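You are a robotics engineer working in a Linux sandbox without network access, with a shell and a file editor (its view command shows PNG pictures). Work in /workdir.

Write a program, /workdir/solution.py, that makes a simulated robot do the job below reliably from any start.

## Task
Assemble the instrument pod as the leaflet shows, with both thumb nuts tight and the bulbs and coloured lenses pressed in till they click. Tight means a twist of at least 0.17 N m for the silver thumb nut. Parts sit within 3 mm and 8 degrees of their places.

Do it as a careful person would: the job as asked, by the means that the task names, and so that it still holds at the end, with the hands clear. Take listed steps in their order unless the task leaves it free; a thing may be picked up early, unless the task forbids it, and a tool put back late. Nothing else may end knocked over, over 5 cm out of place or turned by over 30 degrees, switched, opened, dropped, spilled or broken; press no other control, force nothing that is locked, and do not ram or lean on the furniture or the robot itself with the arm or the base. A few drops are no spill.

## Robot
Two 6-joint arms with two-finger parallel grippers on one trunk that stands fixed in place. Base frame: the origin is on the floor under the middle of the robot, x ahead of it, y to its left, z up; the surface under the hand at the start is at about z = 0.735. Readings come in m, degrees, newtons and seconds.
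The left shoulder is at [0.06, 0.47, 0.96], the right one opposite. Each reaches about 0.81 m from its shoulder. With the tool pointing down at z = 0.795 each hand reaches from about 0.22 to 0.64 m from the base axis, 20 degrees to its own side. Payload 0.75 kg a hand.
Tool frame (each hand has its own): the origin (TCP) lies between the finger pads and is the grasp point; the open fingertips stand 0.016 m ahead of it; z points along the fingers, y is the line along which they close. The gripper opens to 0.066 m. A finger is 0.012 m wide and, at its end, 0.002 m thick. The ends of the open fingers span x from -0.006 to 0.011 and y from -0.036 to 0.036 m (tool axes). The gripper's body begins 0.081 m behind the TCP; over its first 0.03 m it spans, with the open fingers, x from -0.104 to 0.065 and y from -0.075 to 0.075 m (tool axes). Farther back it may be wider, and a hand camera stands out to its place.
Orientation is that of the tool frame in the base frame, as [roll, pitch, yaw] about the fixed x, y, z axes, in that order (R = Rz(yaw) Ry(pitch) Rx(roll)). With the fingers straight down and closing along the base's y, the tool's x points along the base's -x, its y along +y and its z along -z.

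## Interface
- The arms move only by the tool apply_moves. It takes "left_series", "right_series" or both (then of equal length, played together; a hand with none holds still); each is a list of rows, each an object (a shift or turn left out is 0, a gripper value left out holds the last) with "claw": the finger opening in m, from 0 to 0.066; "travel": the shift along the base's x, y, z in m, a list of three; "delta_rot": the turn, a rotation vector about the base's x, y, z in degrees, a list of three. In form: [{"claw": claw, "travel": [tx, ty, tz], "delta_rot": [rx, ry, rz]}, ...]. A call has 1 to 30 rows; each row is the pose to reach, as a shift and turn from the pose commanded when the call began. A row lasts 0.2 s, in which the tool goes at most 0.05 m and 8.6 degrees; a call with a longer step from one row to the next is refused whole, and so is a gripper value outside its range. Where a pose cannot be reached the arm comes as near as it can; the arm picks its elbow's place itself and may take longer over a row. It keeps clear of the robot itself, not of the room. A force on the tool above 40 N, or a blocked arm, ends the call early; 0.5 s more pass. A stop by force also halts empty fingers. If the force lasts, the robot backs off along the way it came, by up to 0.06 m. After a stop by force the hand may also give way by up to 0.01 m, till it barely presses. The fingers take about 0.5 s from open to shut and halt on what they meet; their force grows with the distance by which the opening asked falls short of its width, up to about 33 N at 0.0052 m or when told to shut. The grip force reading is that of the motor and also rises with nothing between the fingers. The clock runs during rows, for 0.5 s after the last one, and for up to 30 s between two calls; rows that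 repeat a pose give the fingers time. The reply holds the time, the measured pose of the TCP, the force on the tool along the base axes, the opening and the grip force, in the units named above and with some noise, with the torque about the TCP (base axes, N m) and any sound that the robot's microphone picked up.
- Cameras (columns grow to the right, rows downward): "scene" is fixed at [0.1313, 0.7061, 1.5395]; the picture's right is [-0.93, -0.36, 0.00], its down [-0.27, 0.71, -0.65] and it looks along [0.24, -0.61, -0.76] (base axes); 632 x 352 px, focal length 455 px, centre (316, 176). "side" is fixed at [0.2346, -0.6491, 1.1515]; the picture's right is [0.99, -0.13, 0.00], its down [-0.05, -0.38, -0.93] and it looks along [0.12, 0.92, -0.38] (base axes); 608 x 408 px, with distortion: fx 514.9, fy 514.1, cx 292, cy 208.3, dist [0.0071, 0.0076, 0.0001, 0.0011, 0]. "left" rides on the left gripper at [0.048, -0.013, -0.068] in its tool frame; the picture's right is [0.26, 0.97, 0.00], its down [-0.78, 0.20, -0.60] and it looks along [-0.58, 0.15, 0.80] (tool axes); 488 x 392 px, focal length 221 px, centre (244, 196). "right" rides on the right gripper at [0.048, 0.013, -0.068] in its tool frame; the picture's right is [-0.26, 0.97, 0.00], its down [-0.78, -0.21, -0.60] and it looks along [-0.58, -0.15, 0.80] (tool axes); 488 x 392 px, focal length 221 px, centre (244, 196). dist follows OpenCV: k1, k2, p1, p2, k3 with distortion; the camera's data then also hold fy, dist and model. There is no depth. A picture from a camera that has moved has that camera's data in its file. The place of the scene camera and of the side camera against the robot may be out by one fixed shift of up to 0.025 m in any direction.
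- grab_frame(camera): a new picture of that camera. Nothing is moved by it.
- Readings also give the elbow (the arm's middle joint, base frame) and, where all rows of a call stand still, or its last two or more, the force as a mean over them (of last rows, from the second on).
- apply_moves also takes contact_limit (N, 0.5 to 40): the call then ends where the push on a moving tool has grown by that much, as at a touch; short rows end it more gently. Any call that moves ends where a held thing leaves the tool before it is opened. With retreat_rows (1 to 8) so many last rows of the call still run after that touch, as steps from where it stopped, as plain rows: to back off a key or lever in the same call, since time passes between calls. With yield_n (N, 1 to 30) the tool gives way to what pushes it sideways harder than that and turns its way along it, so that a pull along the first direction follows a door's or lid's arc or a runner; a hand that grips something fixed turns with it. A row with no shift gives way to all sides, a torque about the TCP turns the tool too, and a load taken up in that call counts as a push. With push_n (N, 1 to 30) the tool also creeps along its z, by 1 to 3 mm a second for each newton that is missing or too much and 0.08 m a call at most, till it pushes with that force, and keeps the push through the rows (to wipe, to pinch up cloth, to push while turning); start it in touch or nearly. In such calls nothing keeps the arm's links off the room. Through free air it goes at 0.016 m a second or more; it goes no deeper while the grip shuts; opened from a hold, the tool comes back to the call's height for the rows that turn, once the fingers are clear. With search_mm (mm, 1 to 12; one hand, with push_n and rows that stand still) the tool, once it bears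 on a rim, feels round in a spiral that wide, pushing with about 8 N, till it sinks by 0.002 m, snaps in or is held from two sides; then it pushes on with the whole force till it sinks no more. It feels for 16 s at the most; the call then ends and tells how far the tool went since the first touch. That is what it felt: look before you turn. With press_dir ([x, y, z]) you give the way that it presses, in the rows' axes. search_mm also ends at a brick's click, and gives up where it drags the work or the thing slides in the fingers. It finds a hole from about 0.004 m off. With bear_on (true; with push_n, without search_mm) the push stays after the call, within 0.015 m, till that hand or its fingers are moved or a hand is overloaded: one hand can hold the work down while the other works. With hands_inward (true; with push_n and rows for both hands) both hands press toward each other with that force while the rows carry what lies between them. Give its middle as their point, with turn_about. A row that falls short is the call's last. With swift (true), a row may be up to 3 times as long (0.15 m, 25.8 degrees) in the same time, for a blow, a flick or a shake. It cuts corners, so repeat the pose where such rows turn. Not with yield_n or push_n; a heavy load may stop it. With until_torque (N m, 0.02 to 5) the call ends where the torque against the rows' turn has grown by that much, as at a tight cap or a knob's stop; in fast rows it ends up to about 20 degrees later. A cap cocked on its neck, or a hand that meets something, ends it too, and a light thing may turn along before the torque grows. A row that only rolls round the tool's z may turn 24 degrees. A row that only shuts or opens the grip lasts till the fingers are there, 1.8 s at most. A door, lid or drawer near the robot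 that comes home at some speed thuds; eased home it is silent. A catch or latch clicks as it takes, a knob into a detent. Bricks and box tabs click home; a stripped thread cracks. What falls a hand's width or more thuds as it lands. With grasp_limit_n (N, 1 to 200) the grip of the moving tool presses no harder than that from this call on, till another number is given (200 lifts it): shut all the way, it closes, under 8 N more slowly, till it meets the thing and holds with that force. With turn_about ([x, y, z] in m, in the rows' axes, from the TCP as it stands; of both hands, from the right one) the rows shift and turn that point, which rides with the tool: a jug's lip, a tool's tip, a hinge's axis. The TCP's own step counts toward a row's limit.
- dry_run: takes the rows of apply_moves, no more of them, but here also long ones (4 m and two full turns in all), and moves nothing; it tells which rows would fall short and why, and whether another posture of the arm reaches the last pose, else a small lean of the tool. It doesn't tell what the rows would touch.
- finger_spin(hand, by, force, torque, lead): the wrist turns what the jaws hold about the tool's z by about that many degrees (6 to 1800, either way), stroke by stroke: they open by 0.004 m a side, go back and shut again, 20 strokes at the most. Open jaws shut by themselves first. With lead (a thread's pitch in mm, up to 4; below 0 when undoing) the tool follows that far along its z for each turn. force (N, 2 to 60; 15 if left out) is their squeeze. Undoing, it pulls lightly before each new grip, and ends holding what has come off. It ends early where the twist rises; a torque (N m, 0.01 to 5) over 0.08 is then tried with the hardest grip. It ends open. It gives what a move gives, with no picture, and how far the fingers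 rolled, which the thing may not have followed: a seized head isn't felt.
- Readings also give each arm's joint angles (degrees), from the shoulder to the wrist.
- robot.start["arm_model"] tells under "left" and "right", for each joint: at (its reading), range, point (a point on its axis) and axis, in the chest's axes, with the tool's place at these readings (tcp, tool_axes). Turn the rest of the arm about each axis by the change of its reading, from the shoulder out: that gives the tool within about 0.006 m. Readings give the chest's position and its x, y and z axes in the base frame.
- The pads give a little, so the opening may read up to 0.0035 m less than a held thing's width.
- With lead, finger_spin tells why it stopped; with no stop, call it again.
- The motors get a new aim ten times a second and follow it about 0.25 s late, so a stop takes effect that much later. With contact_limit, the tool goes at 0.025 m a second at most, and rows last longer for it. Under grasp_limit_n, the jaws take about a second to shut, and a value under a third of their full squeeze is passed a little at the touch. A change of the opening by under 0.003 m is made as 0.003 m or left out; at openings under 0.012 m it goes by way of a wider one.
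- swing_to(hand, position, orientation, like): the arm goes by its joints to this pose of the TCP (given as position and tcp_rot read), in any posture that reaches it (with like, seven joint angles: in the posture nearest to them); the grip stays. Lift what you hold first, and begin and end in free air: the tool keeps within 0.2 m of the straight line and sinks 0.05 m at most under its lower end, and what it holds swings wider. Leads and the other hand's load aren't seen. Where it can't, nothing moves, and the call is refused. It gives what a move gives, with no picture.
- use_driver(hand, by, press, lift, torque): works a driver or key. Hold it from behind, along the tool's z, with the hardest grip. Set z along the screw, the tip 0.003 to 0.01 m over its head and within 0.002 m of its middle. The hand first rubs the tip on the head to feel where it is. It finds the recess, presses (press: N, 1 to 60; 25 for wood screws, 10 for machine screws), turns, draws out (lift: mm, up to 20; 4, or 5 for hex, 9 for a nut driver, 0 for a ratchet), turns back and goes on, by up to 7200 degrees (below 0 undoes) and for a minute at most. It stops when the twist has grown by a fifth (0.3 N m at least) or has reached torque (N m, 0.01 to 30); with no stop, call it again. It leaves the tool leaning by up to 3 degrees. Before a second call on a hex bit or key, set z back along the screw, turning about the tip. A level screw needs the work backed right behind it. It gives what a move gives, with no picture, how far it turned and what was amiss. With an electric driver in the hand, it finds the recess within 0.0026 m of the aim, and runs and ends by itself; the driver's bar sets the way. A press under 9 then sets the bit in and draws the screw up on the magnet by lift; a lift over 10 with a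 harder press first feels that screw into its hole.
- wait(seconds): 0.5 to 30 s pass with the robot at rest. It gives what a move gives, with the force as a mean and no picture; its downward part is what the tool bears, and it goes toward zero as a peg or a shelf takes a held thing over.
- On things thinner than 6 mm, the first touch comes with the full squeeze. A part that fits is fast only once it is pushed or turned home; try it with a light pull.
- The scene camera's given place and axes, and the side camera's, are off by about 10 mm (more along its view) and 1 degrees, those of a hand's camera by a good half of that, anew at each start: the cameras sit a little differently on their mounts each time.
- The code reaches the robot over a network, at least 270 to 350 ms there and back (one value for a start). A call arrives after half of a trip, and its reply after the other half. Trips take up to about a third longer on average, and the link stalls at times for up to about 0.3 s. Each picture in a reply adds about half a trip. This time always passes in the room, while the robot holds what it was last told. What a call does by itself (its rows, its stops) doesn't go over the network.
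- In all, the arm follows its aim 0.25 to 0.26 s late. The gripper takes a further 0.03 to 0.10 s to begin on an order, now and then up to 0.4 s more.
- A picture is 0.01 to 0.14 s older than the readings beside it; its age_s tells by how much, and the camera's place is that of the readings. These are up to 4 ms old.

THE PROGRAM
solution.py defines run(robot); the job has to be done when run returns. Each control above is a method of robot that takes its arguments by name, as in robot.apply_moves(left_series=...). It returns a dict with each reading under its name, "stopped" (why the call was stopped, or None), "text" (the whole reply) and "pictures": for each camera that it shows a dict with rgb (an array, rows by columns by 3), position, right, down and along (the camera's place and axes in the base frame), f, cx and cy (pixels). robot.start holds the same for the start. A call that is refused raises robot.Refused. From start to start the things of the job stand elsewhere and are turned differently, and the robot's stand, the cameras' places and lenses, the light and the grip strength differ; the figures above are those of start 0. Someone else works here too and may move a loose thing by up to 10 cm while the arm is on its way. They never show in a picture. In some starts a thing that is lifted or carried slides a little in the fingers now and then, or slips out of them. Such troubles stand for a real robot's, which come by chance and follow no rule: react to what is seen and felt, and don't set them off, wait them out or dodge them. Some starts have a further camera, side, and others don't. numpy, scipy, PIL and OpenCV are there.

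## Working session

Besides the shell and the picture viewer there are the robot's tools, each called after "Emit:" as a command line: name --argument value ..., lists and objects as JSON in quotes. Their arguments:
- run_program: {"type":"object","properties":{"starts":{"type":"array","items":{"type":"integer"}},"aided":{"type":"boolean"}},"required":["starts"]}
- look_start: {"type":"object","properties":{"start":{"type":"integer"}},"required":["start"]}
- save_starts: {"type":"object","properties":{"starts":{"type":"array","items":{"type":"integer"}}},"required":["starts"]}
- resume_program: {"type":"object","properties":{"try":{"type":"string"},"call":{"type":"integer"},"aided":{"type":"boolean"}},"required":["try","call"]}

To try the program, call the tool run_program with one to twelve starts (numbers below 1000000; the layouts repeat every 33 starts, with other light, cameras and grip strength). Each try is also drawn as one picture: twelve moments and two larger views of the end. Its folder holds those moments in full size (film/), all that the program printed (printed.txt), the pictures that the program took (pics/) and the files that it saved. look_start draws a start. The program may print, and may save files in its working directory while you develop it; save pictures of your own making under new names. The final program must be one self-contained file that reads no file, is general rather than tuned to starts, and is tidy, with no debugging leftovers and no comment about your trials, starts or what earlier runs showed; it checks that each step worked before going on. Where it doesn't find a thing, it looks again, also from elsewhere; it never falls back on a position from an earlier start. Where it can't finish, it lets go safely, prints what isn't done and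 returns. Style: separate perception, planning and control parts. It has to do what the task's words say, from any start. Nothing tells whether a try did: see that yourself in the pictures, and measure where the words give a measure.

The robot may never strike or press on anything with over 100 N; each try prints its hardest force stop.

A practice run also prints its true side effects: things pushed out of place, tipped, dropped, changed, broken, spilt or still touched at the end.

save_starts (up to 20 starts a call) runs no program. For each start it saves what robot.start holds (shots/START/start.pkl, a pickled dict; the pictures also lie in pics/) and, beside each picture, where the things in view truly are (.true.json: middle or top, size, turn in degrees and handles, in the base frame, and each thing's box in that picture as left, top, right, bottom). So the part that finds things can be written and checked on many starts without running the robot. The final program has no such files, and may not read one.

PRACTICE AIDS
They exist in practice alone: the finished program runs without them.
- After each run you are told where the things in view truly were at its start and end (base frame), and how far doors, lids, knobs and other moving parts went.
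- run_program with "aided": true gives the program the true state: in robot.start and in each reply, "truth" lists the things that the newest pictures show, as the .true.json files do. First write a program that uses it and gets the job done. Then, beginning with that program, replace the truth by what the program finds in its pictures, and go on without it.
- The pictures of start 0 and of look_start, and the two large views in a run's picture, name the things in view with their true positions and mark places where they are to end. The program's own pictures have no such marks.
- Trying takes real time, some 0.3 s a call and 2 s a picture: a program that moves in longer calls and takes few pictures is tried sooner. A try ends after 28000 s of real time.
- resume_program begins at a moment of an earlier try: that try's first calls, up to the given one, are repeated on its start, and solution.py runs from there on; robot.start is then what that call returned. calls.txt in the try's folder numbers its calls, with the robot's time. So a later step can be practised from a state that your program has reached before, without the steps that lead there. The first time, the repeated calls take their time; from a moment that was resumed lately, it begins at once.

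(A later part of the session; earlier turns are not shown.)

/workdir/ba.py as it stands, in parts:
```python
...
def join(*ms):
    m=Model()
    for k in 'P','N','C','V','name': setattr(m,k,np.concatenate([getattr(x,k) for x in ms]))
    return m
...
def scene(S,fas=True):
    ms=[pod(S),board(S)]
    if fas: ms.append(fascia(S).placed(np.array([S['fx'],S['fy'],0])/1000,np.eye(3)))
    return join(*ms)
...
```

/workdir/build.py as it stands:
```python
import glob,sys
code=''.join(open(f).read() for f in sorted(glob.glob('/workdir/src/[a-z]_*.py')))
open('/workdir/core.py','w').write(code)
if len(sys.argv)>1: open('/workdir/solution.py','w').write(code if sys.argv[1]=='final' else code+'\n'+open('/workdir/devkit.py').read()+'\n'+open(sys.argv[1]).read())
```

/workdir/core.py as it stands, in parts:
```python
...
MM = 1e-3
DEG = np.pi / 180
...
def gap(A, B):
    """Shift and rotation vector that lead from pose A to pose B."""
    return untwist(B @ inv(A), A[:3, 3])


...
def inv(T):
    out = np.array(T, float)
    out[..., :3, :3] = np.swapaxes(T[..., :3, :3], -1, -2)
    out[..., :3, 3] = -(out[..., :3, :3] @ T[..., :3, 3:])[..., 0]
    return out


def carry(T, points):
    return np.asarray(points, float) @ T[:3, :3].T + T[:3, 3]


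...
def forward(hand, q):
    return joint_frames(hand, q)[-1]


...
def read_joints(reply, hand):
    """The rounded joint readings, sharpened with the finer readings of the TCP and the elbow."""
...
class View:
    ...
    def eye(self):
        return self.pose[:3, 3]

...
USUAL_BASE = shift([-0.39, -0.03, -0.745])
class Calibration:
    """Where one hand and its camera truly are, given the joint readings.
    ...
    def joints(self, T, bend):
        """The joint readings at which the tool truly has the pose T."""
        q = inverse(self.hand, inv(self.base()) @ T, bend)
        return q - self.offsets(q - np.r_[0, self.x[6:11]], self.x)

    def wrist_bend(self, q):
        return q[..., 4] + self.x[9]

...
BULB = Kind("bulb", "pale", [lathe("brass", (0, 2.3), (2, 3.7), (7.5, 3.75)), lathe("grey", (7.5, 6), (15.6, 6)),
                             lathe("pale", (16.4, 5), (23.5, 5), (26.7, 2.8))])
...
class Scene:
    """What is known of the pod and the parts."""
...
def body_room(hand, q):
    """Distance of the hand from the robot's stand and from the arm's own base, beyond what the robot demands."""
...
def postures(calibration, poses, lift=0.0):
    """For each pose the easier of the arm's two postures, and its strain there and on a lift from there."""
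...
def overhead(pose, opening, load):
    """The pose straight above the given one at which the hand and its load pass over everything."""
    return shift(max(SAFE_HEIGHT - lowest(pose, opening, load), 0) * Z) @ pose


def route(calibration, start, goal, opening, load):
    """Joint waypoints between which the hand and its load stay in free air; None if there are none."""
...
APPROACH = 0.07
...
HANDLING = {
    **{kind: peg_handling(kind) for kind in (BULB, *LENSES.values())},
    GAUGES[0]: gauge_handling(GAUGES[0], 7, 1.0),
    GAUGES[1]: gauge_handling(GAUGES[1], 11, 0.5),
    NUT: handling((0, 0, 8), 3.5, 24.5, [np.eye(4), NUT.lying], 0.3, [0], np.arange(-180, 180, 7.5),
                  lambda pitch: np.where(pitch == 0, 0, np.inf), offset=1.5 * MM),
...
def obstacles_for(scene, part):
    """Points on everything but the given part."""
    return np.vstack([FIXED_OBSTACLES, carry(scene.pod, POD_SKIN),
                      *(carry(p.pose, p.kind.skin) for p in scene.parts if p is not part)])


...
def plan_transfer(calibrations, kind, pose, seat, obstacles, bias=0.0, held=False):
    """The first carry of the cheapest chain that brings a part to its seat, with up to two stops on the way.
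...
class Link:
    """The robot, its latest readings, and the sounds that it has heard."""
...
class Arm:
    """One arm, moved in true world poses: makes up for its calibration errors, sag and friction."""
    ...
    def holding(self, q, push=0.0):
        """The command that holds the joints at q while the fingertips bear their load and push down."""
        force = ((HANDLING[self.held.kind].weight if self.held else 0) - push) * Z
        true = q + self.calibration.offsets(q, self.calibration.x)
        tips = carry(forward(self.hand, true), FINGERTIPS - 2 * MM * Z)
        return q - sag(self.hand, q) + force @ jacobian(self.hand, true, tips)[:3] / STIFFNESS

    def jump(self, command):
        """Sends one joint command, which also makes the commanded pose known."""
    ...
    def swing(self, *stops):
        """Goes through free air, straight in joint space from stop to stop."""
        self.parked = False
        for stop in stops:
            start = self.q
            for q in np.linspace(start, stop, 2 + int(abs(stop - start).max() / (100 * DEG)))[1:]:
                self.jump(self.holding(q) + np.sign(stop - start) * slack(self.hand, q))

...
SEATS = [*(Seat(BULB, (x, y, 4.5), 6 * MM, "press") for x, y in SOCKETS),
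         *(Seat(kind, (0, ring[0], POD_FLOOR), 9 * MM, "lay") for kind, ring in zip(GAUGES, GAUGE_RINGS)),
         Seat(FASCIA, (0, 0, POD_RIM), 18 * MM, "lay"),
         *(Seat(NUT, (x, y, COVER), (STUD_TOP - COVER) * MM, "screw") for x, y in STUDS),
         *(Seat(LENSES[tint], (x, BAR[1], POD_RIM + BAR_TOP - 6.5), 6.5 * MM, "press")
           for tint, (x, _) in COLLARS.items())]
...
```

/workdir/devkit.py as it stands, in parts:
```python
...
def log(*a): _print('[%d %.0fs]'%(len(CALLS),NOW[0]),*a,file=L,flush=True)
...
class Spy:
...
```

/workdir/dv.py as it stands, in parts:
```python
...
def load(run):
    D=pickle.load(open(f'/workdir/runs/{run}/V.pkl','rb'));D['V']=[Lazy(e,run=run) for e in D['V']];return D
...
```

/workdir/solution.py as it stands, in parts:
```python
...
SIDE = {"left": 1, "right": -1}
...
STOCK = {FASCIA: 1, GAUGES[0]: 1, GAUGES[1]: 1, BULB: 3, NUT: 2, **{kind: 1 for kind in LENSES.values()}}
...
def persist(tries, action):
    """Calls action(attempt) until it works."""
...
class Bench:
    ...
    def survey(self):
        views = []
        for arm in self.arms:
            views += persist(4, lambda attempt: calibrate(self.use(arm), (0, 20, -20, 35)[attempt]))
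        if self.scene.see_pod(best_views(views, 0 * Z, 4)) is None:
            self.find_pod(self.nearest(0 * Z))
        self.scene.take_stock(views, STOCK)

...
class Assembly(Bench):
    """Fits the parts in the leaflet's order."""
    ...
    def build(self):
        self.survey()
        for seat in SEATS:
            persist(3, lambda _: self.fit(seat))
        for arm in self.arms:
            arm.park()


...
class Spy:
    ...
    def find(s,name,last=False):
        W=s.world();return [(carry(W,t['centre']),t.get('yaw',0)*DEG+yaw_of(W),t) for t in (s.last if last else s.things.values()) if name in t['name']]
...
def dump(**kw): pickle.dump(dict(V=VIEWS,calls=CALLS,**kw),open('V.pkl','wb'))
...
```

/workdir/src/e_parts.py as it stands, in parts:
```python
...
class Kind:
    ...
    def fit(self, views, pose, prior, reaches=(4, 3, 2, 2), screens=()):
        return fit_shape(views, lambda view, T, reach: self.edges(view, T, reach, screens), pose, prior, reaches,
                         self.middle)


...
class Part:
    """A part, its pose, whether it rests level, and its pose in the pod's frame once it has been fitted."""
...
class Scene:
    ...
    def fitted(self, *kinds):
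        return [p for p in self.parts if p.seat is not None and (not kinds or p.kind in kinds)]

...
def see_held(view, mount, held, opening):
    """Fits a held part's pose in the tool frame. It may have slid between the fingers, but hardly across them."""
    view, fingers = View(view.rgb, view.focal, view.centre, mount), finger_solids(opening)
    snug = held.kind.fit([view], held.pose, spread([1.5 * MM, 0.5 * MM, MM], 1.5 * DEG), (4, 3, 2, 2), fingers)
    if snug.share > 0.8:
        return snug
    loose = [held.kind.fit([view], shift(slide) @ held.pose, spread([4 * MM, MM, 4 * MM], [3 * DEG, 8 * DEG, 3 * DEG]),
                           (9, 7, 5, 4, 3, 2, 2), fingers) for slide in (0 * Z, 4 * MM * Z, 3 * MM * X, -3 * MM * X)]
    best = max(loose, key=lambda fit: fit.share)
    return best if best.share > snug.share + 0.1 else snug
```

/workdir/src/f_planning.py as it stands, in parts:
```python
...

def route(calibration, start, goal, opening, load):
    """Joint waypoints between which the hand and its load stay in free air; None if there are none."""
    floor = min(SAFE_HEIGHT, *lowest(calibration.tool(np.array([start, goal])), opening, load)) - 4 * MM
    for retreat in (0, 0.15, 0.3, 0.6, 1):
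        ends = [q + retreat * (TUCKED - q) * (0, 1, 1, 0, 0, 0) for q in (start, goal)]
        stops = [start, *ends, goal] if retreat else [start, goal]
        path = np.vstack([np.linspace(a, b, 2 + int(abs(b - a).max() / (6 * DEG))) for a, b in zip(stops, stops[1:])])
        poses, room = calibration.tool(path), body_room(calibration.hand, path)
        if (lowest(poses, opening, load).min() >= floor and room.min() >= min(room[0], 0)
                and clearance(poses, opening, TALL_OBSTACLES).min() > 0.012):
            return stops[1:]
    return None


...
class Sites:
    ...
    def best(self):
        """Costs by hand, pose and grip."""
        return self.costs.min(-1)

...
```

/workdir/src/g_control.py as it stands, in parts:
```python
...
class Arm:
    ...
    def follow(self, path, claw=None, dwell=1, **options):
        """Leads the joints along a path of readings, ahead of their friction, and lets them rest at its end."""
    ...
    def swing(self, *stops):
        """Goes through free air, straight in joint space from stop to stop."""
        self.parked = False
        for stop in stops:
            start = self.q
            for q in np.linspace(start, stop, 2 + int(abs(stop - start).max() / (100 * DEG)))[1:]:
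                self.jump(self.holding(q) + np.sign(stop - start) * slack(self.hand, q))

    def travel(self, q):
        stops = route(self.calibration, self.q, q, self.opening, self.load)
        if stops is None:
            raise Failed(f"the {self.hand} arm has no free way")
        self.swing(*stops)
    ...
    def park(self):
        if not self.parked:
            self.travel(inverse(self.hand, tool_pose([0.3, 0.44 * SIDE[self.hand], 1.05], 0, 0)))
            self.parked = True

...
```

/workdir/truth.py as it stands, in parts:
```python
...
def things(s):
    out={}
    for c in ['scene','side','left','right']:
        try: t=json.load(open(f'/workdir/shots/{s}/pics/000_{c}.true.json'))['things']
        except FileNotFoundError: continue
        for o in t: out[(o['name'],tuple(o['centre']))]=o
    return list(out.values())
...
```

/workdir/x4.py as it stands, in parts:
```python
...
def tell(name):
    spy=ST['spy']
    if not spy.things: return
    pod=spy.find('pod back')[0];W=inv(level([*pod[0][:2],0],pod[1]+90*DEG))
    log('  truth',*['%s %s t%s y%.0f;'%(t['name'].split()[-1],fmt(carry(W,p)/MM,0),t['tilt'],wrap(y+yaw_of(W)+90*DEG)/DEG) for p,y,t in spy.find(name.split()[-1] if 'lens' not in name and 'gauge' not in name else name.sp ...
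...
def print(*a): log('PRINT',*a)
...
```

View /workdir/v/a.png

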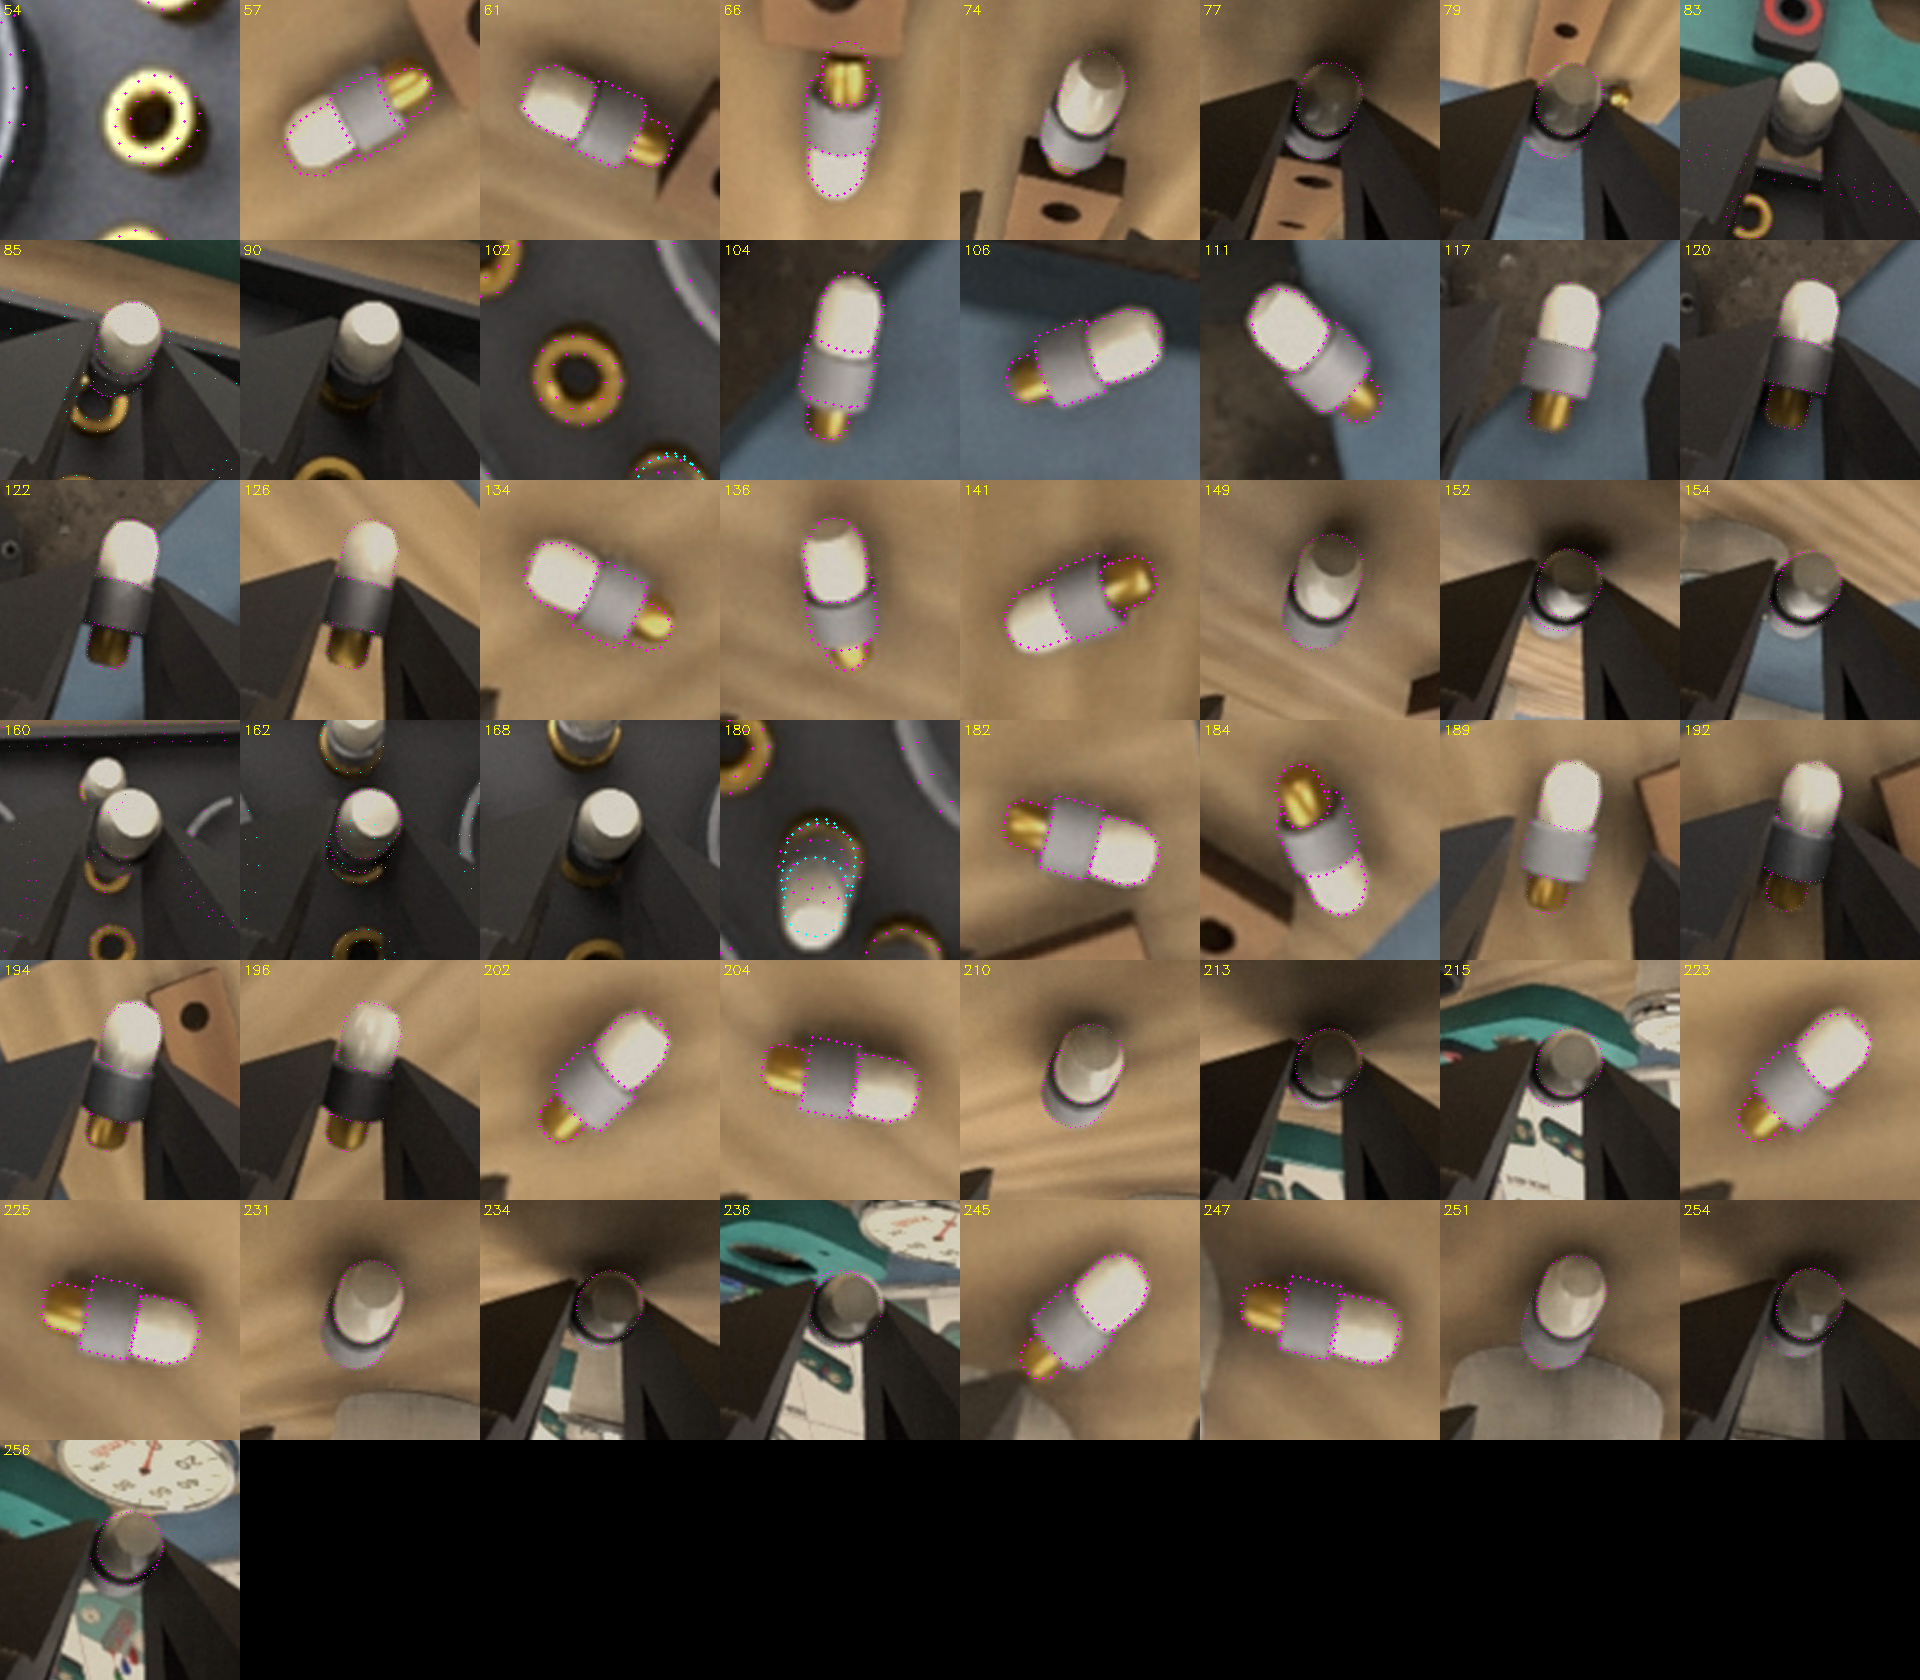

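```bash
cd /workdir && cat > a.py <<'E'
from dv import *
D=load('013_start4')
for i in list(range(78,84))+list(range(153,160))+list(range(213,220))+list(range(234,240))+list(range(254,259)):
    k,kw,r=D['calls'][i]
    if k=='grab_frame': continue
    print(i,k,read_joints(r,'left')/DEG,r['left_position'],'%.0f'%(body_room('left',read_joints(r,'left'))/MM))
print(D['calls'][215][2]['text'])
E
python3 a.py
```

```text
79 swing_to [-59.34  42.74  78.6   35.36  76.39 -77.61] [0.3919, 0.1304, 0.8242] 108
80 swing_to [-62.82  43.89  80.02  51.21  63.45  -4.92] [0.4174, 0.0785, 0.8249] 112
81 swing_to [-66.26  44.37  81.89  67.75  49.9   67.3 ] [0.4163, 0.0109, 0.8327] 55
83 apply_moves [-66.24  50.94  81.08  72.52  47.92  60.02] [0.4162, 0.0118, 0.7794] 54
154 swing_to [ -68.5    24.1   104.02   48.18   62.47 -128.9 ] [0.334, 0.1345, 0.8744] 65
155 swing_to [-66.    25.93  99.45  46.97  54.39 -52.72] [0.3556, 0.098, 0.8724] 91
156 swing_to [-64.46  28.03  93.94  45.54  47.    23.88] [0.3738, 0.0553, 0.879] 105
157 swing_to [-62.7   29.99  88.74  43.68  38.81 100.97] [0.3926, 0.0142, 0.8916] 92
158 swing_to [-62.67  37.53  86.21  44.16  38.99 101.42] [0.3941, 0.014, 0.8337] 61
213 apply_moves [-11.19  16.23 139.89  67.87 -42.25 -29.43] [0.3974, 0.2764, 0.8424] 116
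215 swing_to [-11.21  11.67 135.53  68.09 -42.27 -29.63] [0.4317, 0.2692, 0.8925] 135
216 apply_moves [-11.19  37.11 132.62  48.71 -54.05  -2.34] [0.4365, 0.2716, 0.7718] 122
217 apply_moves [-11.2   37.12 132.63  48.65 -54.05  -2.32] [0.4365, 0.2717, 0.7717] 122
218 apply_moves [-11.23  20.11 135.91  59.27 -45.98 -17.92] [0.4326, 0.2702, 0.8502] 135
219 swing_to [-11.27  15.1  132.09  59.51 -45.98 -18.32] [0.4621, 0.2636, 0.9048] 153
234 apply_moves [-11.67  20.73 132.75  68.56 -42.28 -32.7 ] [0.4321, 0.2655, 0.8408] 148
236 swing_to [-11.67  15.43 129.42  68.93 -42.17 -33.04] [0.4603, 0.2596, 0.8947] 164
237 apply_moves [-11.65  39.2  126.54  50.05 -52.51  -7.02] [0.4647, 0.2626, 0.7714] 148
238 apply_moves [-11.66  39.2  126.52  49.92 -52.63  -7.02] [0.4651, 0.2625, 0.7719] 148
239 apply_moves [-11.65  23.32 129.95  59.58 -45.62 -21.3 ] [0.4619, 0.2615, 0.8518] 163
254 apply_moves [-15.17  20.89 123.14  88.99 -30.72 -58.  ] [0.459, 0.2562, 0.8384] 182
256 apply_moves [-15.1   32.75 122.41  69.18 -32.67 -35.24] [0.4622, 0.257, 0.7714] 173
257 apply_moves [-15.11  32.74 122.41  68.98 -32.67 -35.22] [0.4625, 0.257, 0.7716] 174
258 apply_moves [-15.12  20.88 123.31  88.78 -30.67 -57.83] [0.4585, 0.2567, 0.8378] 181
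t: 360.7
left_position: [0.4317, 0.2692, 0.8925]
left_tcp_rot: [170.3, 60.5, 112.1]
left_ft_force: [-0.9, -0.6, -3.4]
left_ft_torque: [0.04, -0.01, 0.03]
left_gripper_width: 0.0108
left_grip_force: 33.3
left_joint angles: [11.2, 11.6, 0.0, 135.5, -68.1, -42.2, 29.6]
left_elbow: [0.1769, 0.4471, 1.242]
right_position: [0.2977, -0.4409, 1.0497]
right_tcp_rot: [180.0, 0.1, 179.6]
right_ft_force: [0.5, -0.4, -0.7]
right_ft_torque: [-0.01, 0.04, -0.01]
right_gripper_width: 0.0659
right_grip_force: 0.0
right_joint angles: [7.0, -22.7, 0.0, 114.7, 0.0, 87.9, 7.3]
right_elbow: [-0.001, -0.4771, 1.26]
chest position: [0.0001, -0.0001, 0.9598]
chest axes: [[1.0, 0.0, 0.0], [0.0, 1.0, 0.0], [0.0, 0.0, 1.0]]
```

```bash
cd /workdir && cat > a.py <<'E'
from dv import *
D=load('013_start4')
x,rb,nm=D['cal'][0];c=Calibration('left',nm,rb);c.x=x
for call,tilt in((215,-38),(256,-45)):
  e=[e for e in D['V'] if e['call']==call][0]
  part=e['tool']@e['held'][1]
  sc=Scene();sc.pod=D['scene'][0]
  grips=HANDLING[BULB].grips
  g=np.argmin([np.linalg.norm(gap(inv(G),e['held'][1])[3:]) for G in grips])
  bias=np.full((1,len(grips)),np.inf);bias[0,g]=0
  tr=plan_transfer([c],BULB,part,sc.pod@SEATS[2].pose,obstacles_for(sc,None),bias,True)
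  pose=tr.goal@inv(e['held'][1]);load_=carry(e['held'][1],BULB.corners)
  q,cost=postures(c,pose[None],APPROACH);bend=1 if c.wrist_bend(q[0])>=0 else -1
  q=c.joints(overhead(pose,.0108,load_),bend)
  print(e['q']/DEG,q/DEG,[s/DEG for s in route(c,e['q'],q,.0108,load_)])
print(D['calls'][215][1])
E
python3 a.py; sed -n 214,222p runs/013_start4/calls.txt | cut -c1-200
```

```text
[-11.19  16.23 139.89  67.87 -42.25 -29.43] [-40.97  43.8   73.9  -42.9   59.3  -82.29] [array([-11.19,  11.54, 135.41,  67.87, -42.25, -29.43]), array([-40.97,  34.98,  79.32, -42.9 ,  59.3 , -82.29]), array([-40.97,  43.8 ,  73.9 , -42.9 ,  59.3 , -82.29])]
[-15.17  20.89 123.14  88.99 -30.72 -58.  ] [-38.24  45.81  75.02 -53.61  61.59 -73.56] [array([-15.17,  15.51, 121.17,  88.99, -30.72, -58.  ]), array([-38.24,  36.69,  80.27, -53.61,  61.59, -73.56]), array([-38.24,  45.81,  75.02, -53.61,  61.59, -73.56])]
{'hand': 'left', 'position': [0.4389450369462334, 0.2677726169775143, 0.9074632890757088], 'like': [11.188516757348202, 10.365178364821162, 0.0, 134.65702808880252, -67.63265226629882, -42.5376644193505, 29.432296606070874], 'orientation': [166.38462743265256, 62.001467976328364, 108.83559117079028]}
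214 359.0 s apply_moves
215 359.3 s grab_frame
216 360.7 s swing_to
217 367.5 s apply_moves
218 368.7 s apply_moves
219 371.6 s apply_moves
220 381.1 s swing_to
221 384.0 s swing_to
222 385.2 s swing_to
```

```bash
cd /workdir && cat > x5.py <<'E'
def run(robot):
    spy=Spy(robot);link=Link(spy);arm=Arm(link,'left')
    A=np.array([-11.19,11.54,135.41,67.87,-42.25,-29.43])*DEG;B=np.array([-40.97,34.98,79.32,-42.9,59.3,-82.29])*DEG
    def go(q):
        t=NOW[0]
        try: arm.jump(arm.holding(q));log('ok',q/DEG,arm.q/DEG,'%.1f'%(NOW[0]-t));return True
        except Failed as e: log('no',q/DEG);return False
    arm.swing(A)
    for t in (.25,.35,.42,.5,.58,.66,.8,1):
        if go(A+t*(B-A)): 
            if not go(A): arm.swing(A)
    for q4 in (-20,-10,-3,3,10,20,40):
        q=A.copy();q[4]=q4*DEG
        if go(q): go(A)
E
python3 build.py x5.py
```

```text
(no output)
```

Emit:
run_program --starts '[4]'

```text
start 4: the program ran to its end; ended at 69 s after 32 calls; force stops 0; side effects: none; picture: runs/014_start4/film.png
truly, at the start (base frame, m): black pod back middle [0.415, 0.02, 0.77], turned -90.0 degrees; speedometer middle [0.506, 0.218, 0.762], turned -89.0 degrees; fuel gauge middle [0.606, 0.202, 0.752], turned 0.0 degrees; teal pod fascia middle [0.532, 0.02, 0.759], turned -90.0 degrees; small panel bulb middle [0.247, 0.16, 0.741], turned 33.0 degrees; small panel bulb middle [0.352, 0.173, 0.751], turned -92.0 degrees; small panel bulb middle [0.323, 0.296, 0.751], turned 55.0 degrees; silver thumb nut middle [0.529, -0.166, 0.751], turned -11.0 degrees; silver thumb nut middle [0.517, -0.237, 0.751], turned -32.0 degrees; green warning lens middle [0.312, -0.145, 0.751], turned 179.0 degrees; blue warning lens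 middle [0.356, -0.308, 0.741], turned -123.0 degrees; red warning lens middle [0.365, -0.163, 0.751], turned -117.0 degrees; pod parts board middle [0.435, 0.02, 0.745], turned -90.0 degrees
truly, at the end (base frame, m): black pod back middle [0.415, 0.02, 0.77], turned -90.0 degrees; speedometer middle [0.506, 0.218, 0.762], turned -89.0 degrees; fuel gauge middle [0.606, 0.202, 0.752], turned 0.0 degrees; teal pod fascia middle [0.532, 0.02, 0.759], turned -90.0 degrees; small panel bulb middle [0.247, 0.16, 0.741], turned 33.0 degrees; small panel bulb middle [0.352, 0.173, 0.751], turned -92.0 degrees; small panel bulb middle [0.323, 0.296, 0.751], turned 55.0 degrees; silver thumb nut middle [0.529, -0.166, 0.751], turned -11.0 degrees; silver thumb nut middle [0.517, -0.237, 0.751], turned -32.0 degrees; green warning lens middle [0.312, -0.145, 0.751], turned 179.0 degrees; blue warning lens middle [0.356, -0.308, 0.741], turned -123.0 degrees; red warning lens middle [0.365, -0.163, 0.751], turned -117.0 degrees; pod parts board middle [0.435, 0.02, 0.745], turned -90.0 degrees; orange work shirt middle [0.639, 0.545, 0.781], its own corners (two of the hem, then the upper outer ends) [[0.599, 0.585, 0.737], [0.533, 0.51, 0.737], [0.655, 0.485, 0.736], [0.563, 0.651, 0.736]], the middle of its top edge [0.64, 0.547, 0.737], 12% lying open; pod leaflet middle [0.755, -0.037, 0.868], turned -90.0 degrees
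```

```bash
cd /workdir && grep -v REFUSED runs/014_start4/log.txt | cut -c1-200
```

```text
[3 6s] ok [-18.63  17.4  121.39  40.18 -16.86 -42.65] [-18.39  16.89 122.23  39.79 -17.44 -42.12] 1.7
[4 8s] ok [-11.19  11.54 135.41  67.87 -42.25 -29.43] [-11.5   12.18 135.11  67.3  -42.2  -29.51] 1.6
[5 10s] ok [-21.61  19.74 115.78  29.1   -6.71 -47.93] [-21.46  19.16 116.49  27.45  -6.88 -45.73] 1.8
[6 11s] ok [-11.19  11.54 135.41  67.87 -42.25 -29.43] [-11.63  12.03 134.99  67.6  -41.79 -29.82] 1.8
[7 13s] ok [-23.7   21.38 111.85  21.35   0.4  -51.63] [-23.47  20.87 112.48  21.97  -0.02 -51.73] 2.0
[8 15s] ok [-11.19  11.54 135.41  67.87 -42.25 -29.43] [-11.5   12.12 135.01  67.8  -42.   -30.01] 1.9
[9 17s] ok [-26.08  23.26 107.36  12.48   8.52 -55.86] [-25.8   22.69 107.99  13.78   8.27 -56.91] 2.1
[10 20s] ok [-11.19  11.54 135.41  67.87 -42.25 -29.43] [-11.46  12.11 135.05  67.59 -42.06 -29.82] 2.1
[11 22s] ok [-28.46  25.14 102.88   3.62  16.65 -60.09] [-28.15  24.51 103.44   4.1   16.47 -60.42] 2.4
[12 24s] ok [-11.19  11.54 135.41  67.87 -42.25 -29.43] [-11.68  12.03 134.97  67.6  -41.69 -29.91] 2.3
[13 27s] ok [-30.84  27.01  98.39  -5.24  24.77 -64.32] [-30.7   26.37  98.9   -4.5   24.66 -65.01] 2.4
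[14 29s] ok [-11.19  11.54 135.41  67.87 -42.25 -29.43] [-11.54  12.17 134.86  67.87 -41.88 -30.12] 2.5
[15 32s] ok [-35.01  30.29  90.54 -20.75  38.99 -71.72] [-34.82  29.51  91.24 -20.73  38.78 -71.23] 2.7
[16 35s] ok [-11.19  11.54 135.41  67.87 -42.25 -29.43] [-11.54  12.11 135.11  67.6  -42.12 -29.42] 2.8
[17 38s] ok [-40.97  34.98  79.32 -42.9   59.3  -82.29] [-40.65  34.32  79.73 -42.92  59.47 -81.81] 3.4
[18 42s] ok [-11.19  11.54 135.41  67.87 -42.25 -29.43] [-11.67  11.57 135.    67.49 -41.77 -29.73] 3.5
[19 43s] ok [-11.19  11.54 135.41  67.87 -20.   -29.43] [-11.33  11.58 135.19  67.97 -20.59 -29.34] 1.4
[20 44s] ok [-11.19  11.54 135.41  67.87 -42.25 -29.43] [-11.33  11.57 135.23  67.78 -42.16 -29.34] 1.5
[21 46s] ok [-11.19  11.54 135.41  67.87 -10.   -29.43] [-11.29  11.55 135.23  66.6  -10.33 -28.31] 1.7
[22 48s] ok [-11.19  11.54 135.41  67.87 -42.25 -29.43] [-11.32  11.55 135.34  67.6  -41.73 -29.51] 1.7
[23 50s] ok [-11.19  11.54 135.41  67.87  -3.   -29.43] [-11.23  11.38 135.13  67.86  -3.09 -29.53] 1.7
[24 51s] ok [-11.19  11.54 135.41  67.87 -42.25 -29.43] [-11.27  11.55 135.35  68.31 -42.   -30.11] 1.8
[25 53s] ok [-11.19  11.54 135.41  67.87   3.   -29.43] [-11.27  11.38 135.13  70.17   2.59 -31.73] 1.9
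[26 55s] ok [-11.19  11.54 135.41  67.87 -42.25 -29.43] [-11.3   11.56 135.42  67.7  -41.9  -29.4 ] 1.9
[27 57s] ok [-11.19  11.54 135.41  67.87  10.   -29.43] [-11.26  11.54 135.36  67.6    9.66 -29.11] 2.1
[28 59s] ok [-11.19  11.54 135.41  67.87 -42.25 -29.43] [-11.28  11.54 135.42  67.86 -41.92 -29.35] 2.0
[29 62s] ok [-11.19  11.54 135.41  67.87  20.   -29.43] [-11.25  11.54 135.4   68.4   19.73 -29.9 ] 2.3
[30 64s] ok [-11.19  11.54 135.41  67.87 -42.25 -29.43] [-11.23  11.54 135.43  67.82 -41.99 -29.22] 2.3
[31 66s] ok [-11.19  11.54 135.41  67.87  40.   -29.43] [-11.22  11.55 135.39  68.01  39.82 -29.79] 2.6
[32 69s] ok [-11.19  11.54 135.41  67.87 -42.25 -29.43] [-11.28  11.57 135.4   67.87 -41.77 -29.54] 2.6
```

```bash
cd /workdir
cat > x5.py <<'E'
def run(robot):
    spy=Spy(robot);link=Link(spy);arm=Arm.__new__(Arm);arm.link=link;arm.hand='left';arm.held=None;arm.calibration=Calibration('left',np.eye(4),USUAL_BASE)
    A=np.array([-11.19,11.54,135.41,67.87,-42.25,-29.43])*DEG;B=np.array([-40.97,34.98,79.32,-42.9,59.3,-82.29])*DEG
    def go(q):
        t=NOW[0]
        try: arm.jump(arm.holding(q));log('ok',q/DEG,'%.1f'%(NOW[0]-t));return True
        except Failed as e: log('no',q/DEG);return False
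    for t in (.1,.25,.42,.5,.66,1):
        if go(A+t*(B-A)): go(A)
    for q4 in (-20,-3,10,40):
        q=A.copy();q[4]=q4*DEG
        if go(q): go(A)
E
python3 build.py x5.py
```

```text
(no output)
```

Emit:
resume_program --try "013_start4" --call 216

```text
start 4: the program ran to its end; ended at 375 s after 14 calls; force stops 0; side effects: pod bulb2 is still touched; picture: runs/015_start4/film.png
truly, at the start (base frame, m): black pod back middle [0.415, 0.02, 0.77], turned -90.0 degrees; speedometer middle [0.506, 0.218, 0.762], turned -89.0 degrees; fuel gauge middle [0.606, 0.202, 0.752], turned 0.0 degrees; teal pod fascia middle [0.532, 0.02, 0.759], turned -90.0 degrees; small panel bulb middle [0.247, 0.16, 0.741], turned 33.0 degrees; small panel bulb middle [0.352, 0.173, 0.751], turned -92.0 degrees; small panel bulb middle [0.323, 0.296, 0.751], turned 55.0 degrees; silver thumb nut middle [0.529, -0.166, 0.751], turned -11.0 degrees; silver thumb nut middle [0.517, -0.237, 0.751], turned -32.0 degrees; green warning lens middle [0.312, -0.145, 0.751], turned 179.0 degrees; blue warning lens middle [0.356, -0.308, 0.741], turned -123.0 degrees; red warning lens middle [0.365, -0.163, 0.751], turned -117.0 degrees; pod parts board middle [0.435, 0.02, 0.745], turned -90.0 degrees
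truly, at the end (base frame, m): black pod back middle [0.413, 0.021, 0.77], turned -90.0 degrees; speedometer middle [0.506, 0.218, 0.762], turned -89.0 degrees; fuel gauge middle [0.606, 0.202, 0.752], turned 0.0 degrees; teal pod fascia middle [0.532, 0.02, 0.759], turned -90.0 degrees; small panel bulb middle [0.413, 0.013, 0.763], turned -165.0 degrees; small panel bulb middle [0.438, 0.013, 0.763], turned -180.0 degrees; small panel bulb middle [0.445, 0.262, 0.87], turned 169.0 degrees; silver thumb nut middle [0.529, -0.166, 0.751], turned -11.0 degrees; silver thumb nut middle [0.517, -0.237, 0.751], turned -32.0 degrees; green warning lens middle [0.312, -0.145, 0.751], turned 179.0 degrees; blue warning lens middle [0.356, -0.308, 0.741], turned -123.0 degrees; red warning lens middle [0.365, -0.163, 0.751], turned -117.0 degrees; pod parts board middle [0.435, 0.02, 0.745], turned -90.0 degrees; orange work shirt middle [0.639, 0.545, 0.781], its own corners (two of the hem, then the upper outer ends) [[0.599, 0.585, 0.737], [0.533, 0.51, 0.737], [0.655, 0.485, 0.736], [0.563, 0.651, 0.736]], the middle of its top edge [0.64, 0.547, 0.737], 12% lying open; yellow patch lead middle [0.564, -0.465, 0.737]; red patch lead middle [0.564, -0.595, 0.737]
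```

```bash
cd /workdir; ls -d runs/01[4-9]*; grep -v REFUSED runs/015_start4/log.txt | cut -c1-200
```

```text
runs/014_start4
runs/015_start4
[1 362s] ok [-14.17  13.88 129.8   56.79 -32.09 -34.72] 361.9
[2 363s] ok [-11.19  11.54 135.41  67.87 -42.25 -29.43] 1.3
[3 365s] ok [-18.63  17.4  121.39  40.18 -16.86 -42.65] 1.5
[4 366s] ok [-11.19  11.54 135.41  67.87 -42.25 -29.43] 1.6
[4 366s] no [-23.7   21.38 111.85  21.35   0.4  -51.63]
[4 366s] no [-26.08  23.26 107.36  12.48   8.52 -55.86]
[4 366s] no [-30.84  27.01  98.39  -5.24  24.77 -64.32]
[4 366s] no [-40.97  34.98  79.32 -42.9   59.3  -82.29]
[5 369s] ok [-11.19  11.54 135.41  67.87 -20.   -29.43] 2.7
[6 370s] ok [-11.19  11.54 135.41  67.87 -42.25 -29.43] 1.4
[7 372s] ok [-11.19  11.54 135.41  67.87  -3.   -29.43] 1.8
[8 374s] ok [-11.19  11.54 135.41  67.87 -42.25 -29.43] 1.8
[8 374s] no [-11.19  11.54 135.41  67.87  10.   -29.43]
[8 374s] no [-11.19  11.54 135.41  67.87  40.   -29.43]
```

```bash
cd /workdir && cat > a.py <<'E'
from dv import *
A=np.array([-11.19,11.54,135.41,67.87,-42.25,-29.43])*DEG;B=np.array([-40.97,34.98,79.32,-42.9,59.3,-82.29])*DEG
def lean(a,b):
    P=forward('left',np.linspace(a,b,20));u=P[:,2,:3];return '%.0f %.0f'%(np.arccos(np.clip(u@u[0],-1,1))[-1]/DEG,np.arccos(np.clip(u@u[0],-1,1)).max()/DEG),P[-1,:3,3],'tilt %.0f'%(np.arccos(-P[-1,2,2])/DEG)
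for t in (.1,.25,.42,.5,.66,1): print(t,*lean(A,A+t*(B-A)))
for q4 in (-20,-3,10,40):
    q=A.copy();q[4]=q4*DEG;print(q4,*lean(A,q))
D=load('013_start4')
for i in (79,80,81,154,155,156,157): print(i,*lean(*[read_joints([c for c in D['calls'][:k+1] if c[0]!='grab_frame'][-1][2],'left') for k in (i-1,i)]))
E
python3 a.py
```

```text
0.1 5 5 [0.48 0.27 0.89] tilt 59
0.25 16 16 [0.53 0.27 0.89] tilt 55
0.42 32 32 [0.54 0.26 0.87] tilt 46
0.5 41 41 [0.54 0.24 0.87] tilt 41
0.66 60 60 [0.51 0.19 0.85] tilt 30
1 100 100 [0.39 0.03 0.89] tilt 38
-20 19 19 [0.45 0.33 0.85] tilt 44
-3 34 34 [0.44 0.38 0.83] tilt 34
10 45 45 [0.44 0.43 0.82] tilt 31
40 69 69 [0.4  0.52 0.84] tilt 39
79 27 27 [0.39 0.13 0.82] tilt 37
80 39 39 [0.42 0.08 0.82] tilt 44
81 50 50 [0.42 0.01 0.83] tilt 52
154 6 6 [0.33 0.13 0.87] tilt 41
155 39 39 [0.36 0.1  0.87] tilt 38
156 36 36 [0.37 0.06 0.88] tilt 37
157 37 37 [0.39 0.01 0.89] tilt 39
```

```bash
cd /workdir && tail -2 runs/015_start4/calls.txt && python3 - <<'E'
import re
def sub(f,a,b):
    s=open(f).read();assert s.count(a)==1,(f,a,s.count(a));open(f,'w').write(s.replace(a,b))
sub('src/f_planning.py','''def route(calibration, start, goal, opening, load):''','''def with_crossings(stops):
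    """Adds two stops wherever the wrist passes through straight, between which only the wrist bends."""
    result = stops[:1]
    for a, b in zip(stops, stops[1:]):
        if a[4] * b[4] < 0:
            middle = a + (b - a) * a[4] / (a[4] - b[4])
            result += [middle + np.sign(q[4]) * 4 * DEG * np.eye(6)[4] for q in (a, b)]
        result.append(b)
    return result


def route(calibration, start, goal, opening, load):''')
sub('src/f_planning.py','''        stops = [start, *ends, goal] if retreat else [start, goal]
''','''        stops = [start, *ends, goal] if retreat else [start, goal]
        stops = with_crossings(stops) if len(load) else stops
''')
sub('src/g_control.py','''        """Goes through free air, straight in joint space from stop to stop."""
        self.parked = False
        for stop in stops:
            start = self.q
''','''        """Goes through free air, straight in joint space from stop to stop.

        With a load the robot swings the wrist only on one side of straight, so rows take it across.
        """
        self.parked = False
        for stop in stops:
            start = self.q
            if self.held and start[4] * stop[4] < 0:
                self.follow(np.linspace(start, stop, 4)[1:])
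                continue
''')
sub('src/e_parts.py','''    best = max(loose, key=lambda fit: fit.share)
    return best if best.share > snug.share + 0.1 else snug''','''    return max(snug, *loose, key=lambda fit: fit.share - 0.1 * (fit is not snug)
               - 15 * np.linalg.norm(carry(fit.pose, held.kind.middle) - held.middle))''')
s=open('x4.py').read()
i=s.index('def run(robot):')
s=s[:i]+'''KINDS={k.name:k for k in STOCK}
def checkpoint(job,n):
    return dict(n=n,call=len(CALLS),reply={k:v for k,v in job.link.reply.items() if k!='pictures'},arms=[(a.calibration.x,a.calibration.rough_base,a.calibration.nominal_mount,a.white_balance,a.aim,a.parked) for a in job.arms],pod=job.scene.pod,parts=[(p.kind.name,p.pose,p.steady,p.seat) for p in job.scene.parts])
def restore(spy,ck):
    job=Assembly.__new__(Assembly);job.link=Link(spy);job.link.reply=ck['reply'];job.scene=Scene();job.scene.pod=ck['pod'];job.arms=[]
    job.scene.parts=[Part(KINDS[n],*r) for n,*r in ck['parts']];CALLS.extend([('',{},{})]*ck['call'])
    for h,(x,rb,nm,wb,aim,parked) in zip(SIDE,ck['arms']):
        a=Arm.__new__(Arm);a.link,a.hand,a.calibration,a.white_balance,a.aim,a.held,a.parked=job.link,h,Calibration(h,nm,rb),wb,aim,None,parked;a.calibration.x=x;job.arms.append(a)
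    return job
def run(robot):
    spy=ST['spy']=Spy(robot);CK=[]
    if RESUME: ck=[c for c in pickle.load(open('/workdir/runs/%s/V.pkl'%RESUME[0],'rb'))['CK'] if c['n']==RESUME[1]][0];job=restore(spy,ck)
    else: job=Assembly(spy)
    def save(): dump(CK=CK,survey=ST.get('survey'),things=[(t['name'],p,y,t) for p,y,t in spy.find('')] if spy.things and not RESUME else [],cal=[(a.calibration.x,a.calibration.rough_base,a.calibration.nominal_mount) for a in job.arms],scene=(job.scene.pod,[(p.kind.name,p.pose,p.steady,p.seat) for p in job.scene.parts]))
    try:
        if not RESUME: job.survey()
        for n,seat in enumerate(SEATS):
            if n in SKIP or (RESUME and n<ck['n']): continue
            CK.append(checkpoint(job,n));log('CK',n)
            try: persist(TRIES,lambda _: job.fit(seat))
            except Failed as e: log('GAVE UP',n,e)
        for arm in job.arms: arm.park()
    except Exception: log(traceback.format_exc()[-900:])
    log('END cpu %.0f'%time.process_time(),'fitted',len(job.scene.fitted()));save()
RESUME=None;SKIP=();TRIES=2
'''
s=s.replace("if not spy.things: return","if not any('board' in t['name'] for t in spy.things.values()) or not spy.find('pod back'): return")
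open('x4.py','w').write(s)
s=open('build.py').read()
s=s.replace("open(sys.argv[1]).read())","open(sys.argv[1]).read()+'\\n'.join(sys.argv[2:])+'\\n')")
open('build.py','w').write(s)
E
python3 build.py x4.py "SKIP=(0,1,2)" && tail -3 solution.py
```

```text
223 372.2 s swing_to
224 374.0 s swing_to
    log('END cpu %.0f'%time.process_time(),'fitted',len(job.scene.fitted()));save()
RESUME=None;SKIP=();TRIES=2
SKIP=(0,1,2)
```

Emit:
run_program --starts '[4,1]' --aided true

```text
start 4: the program ran to its end; ended at 1214 s after 534 calls; force stops 0; side effects: pod bulb1 on the floor; pod red on the floor; picture: runs/016_start4/film.png
truly, at the start (base frame, m): black pod back middle [0.415, 0.02, 0.77], turned -90.0 degrees; speedometer middle [0.506, 0.218, 0.762], turned -89.0 degrees; fuel gauge middle [0.606, 0.202, 0.752], turned 0.0 degrees; teal pod fascia middle [0.532, 0.02, 0.759], turned -90.0 degrees; small panel bulb middle [0.247, 0.16, 0.741], turned 33.0 degrees; small panel bulb middle [0.352, 0.173, 0.751], turned -92.0 degrees; small panel bulb middle [0.323, 0.296, 0.751], turned 55.0 degrees; silver thumb nut middle [0.529, -0.166, 0.751], turned -11.0 degrees; silver thumb nut middle [0.517, -0.237, 0.751], turned -32.0 degrees; green warning lens middle [0.312, -0.145, 0.751], turned 179.0 degrees; blue warning lens middle [0.356, -0.308, 0.741], turned -123.0 degrees; red warning lens middle [0.365, -0.163, 0.751], turned -117.0 degrees; pod parts board middle [0.435, 0.02, 0.745], turned -90.0 degrees
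truly, at the end (base frame, m): black pod back middle [0.425, -0.152, 0.778], turned 127.0 degrees; speedometer middle [0.507, 0.216, 0.762], turned -89.0 degrees; fuel gauge middle [0.607, 0.202, 0.752], turned 2.0 degrees; teal pod fascia middle [0.395, -0.246, 0.779], turned 169.0 degrees; small panel bulb middle [0.247, 0.16, 0.741], turned 33.0 degrees; small panel bulb middle [0.454, 0.144, 0.006], turned 88.0 degrees; small panel bulb middle [0.323, 0.296, 0.751], turned 114.0 degrees; silver thumb nut middle [0.369, -0.076, 0.807], turned 100.0 degrees; silver thumb nut middle [0.523, -0.242, 0.751], turned -19.0 degrees; green warning lens middle [0.319, -0.232, 0.752], turned -121.0 degrees; blue warning lens middle [0.356, -0.308, 0.741], turned -123.0 degrees; red warning lens middle [0.261, -0.058, 0.007], turned -135.0 degrees; yellow patch lead middle [0.564, -0.465, 0.737]; orange work shirt middle [0.639, 0.545, 0.781], its own corners (two of the hem, then the upper outer ends) [[0.599, 0.585, 0.737], [0.533, 0.51, 0.737], [0.655, 0.485, 0.736], [0.563, 0.651, 0.736]], the middle of its top edge [0.64, 0.547, 0.737], 12% lying open

start 1: the program ran to its end; ended at 1111 s after 415 calls; force stops 0; side effects: pod bulb0 on the floor; picture: runs/016_start1/film.png
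truly, at the start (base frame, m): black pod back middle [0.365, -0.03, 0.77], turned -90.0 degrees; speedometer middle [0.31, 0.314, 0.752], turned 131.0 degrees; fuel gauge middle [0.498, 0.202, 0.762], turned 6.0 degrees; teal pod fascia middle [0.482, -0.03, 0.759], turned -90.0 degrees; small panel bulb middle [0.224, 0.059, 0.741], turned -92.0 degrees; small panel bulb middle [0.209, 0.168, 0.741], turned -2.0 degrees; small panel bulb middle [0.292, 0.049, 0.751], turned -21.0 degrees; silver thumb nut middle [0.544, -0.199, 0.741], turned -9.0 degrees; silver thumb nut middle [0.523, -0.27, 0.751], turned -78.0 degrees; green warning lens middle [0.277, -0.183, 0.751], turned -171.0 degrees; blue warning lens middle [0.357, -0.341, 0.741], turned 102.0 degrees; red warning lens middle [0.481, -0.215, 0.751], turned 66.0 degrees; pod parts board middle [0.385, -0.03, 0.745], turned -90.0 degrees; pod leaflet middle [0.72, -0.096, 0.868], turned -85.0 degrees; yellow patch lead middle [0.514, -0.515, 0.737]; yellow plug middle [0.609, -0.479, 0.741], turned -90.0 degrees
truly, at the end (base frame, m): black pod back middle [0.468, -0.131, 0.77], turned 160.0 degrees; speedometer middle [0.31, 0.311, 0.752], turned 131.0 degrees; fuel gauge middle [0.498, 0.2, 0.762], turned 6.0 degrees; teal pod fascia middle [0.254, -0.044, 0.759], turned 96.0 degrees; small panel bulb middle [-0.225, 0.415, 0.006], turned -142.0 degrees; small panel bulb middle [0.209, 0.168, 0.741], turned -2.0 degrees; small panel bulb middle [0.302, 0.04, 0.751], turned 6.0 degrees; silver thumb nut middle [0.557, -0.164, 0.794], turned 84.0 degrees; silver thumb nut middle [0.379, -0.098, 0.794], turned -86.0 degrees; green warning lens middle [0.277, -0.183, 0.752], turned -141.0 degrees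; blue warning lens middle [0.222, -0.01, 0.771], turned -85.0 degrees; red warning lens middle [0.248, 0.013, 0.752], turned 28.0 degrees; yellow patch lead middle [0.514, -0.515, 0.737]; orange work shirt middle [0.589, 0.495, 0.781], its own corners (two of the hem, then the upper outer ends) [[0.549, 0.535, 0.737], [0.483, 0.461, 0.737], [0.605, 0.435, 0.736], [0.513, 0.602, 0.736]], the middle of its top edge [0.59, 0.497, 0.737], 12% lying open; yellow plug middle [0.609, -0.479, 0.741], turned -90.0 degrees; yellow plug middle [0.609, -0.551, 0.741], turned -90.0 degrees
```

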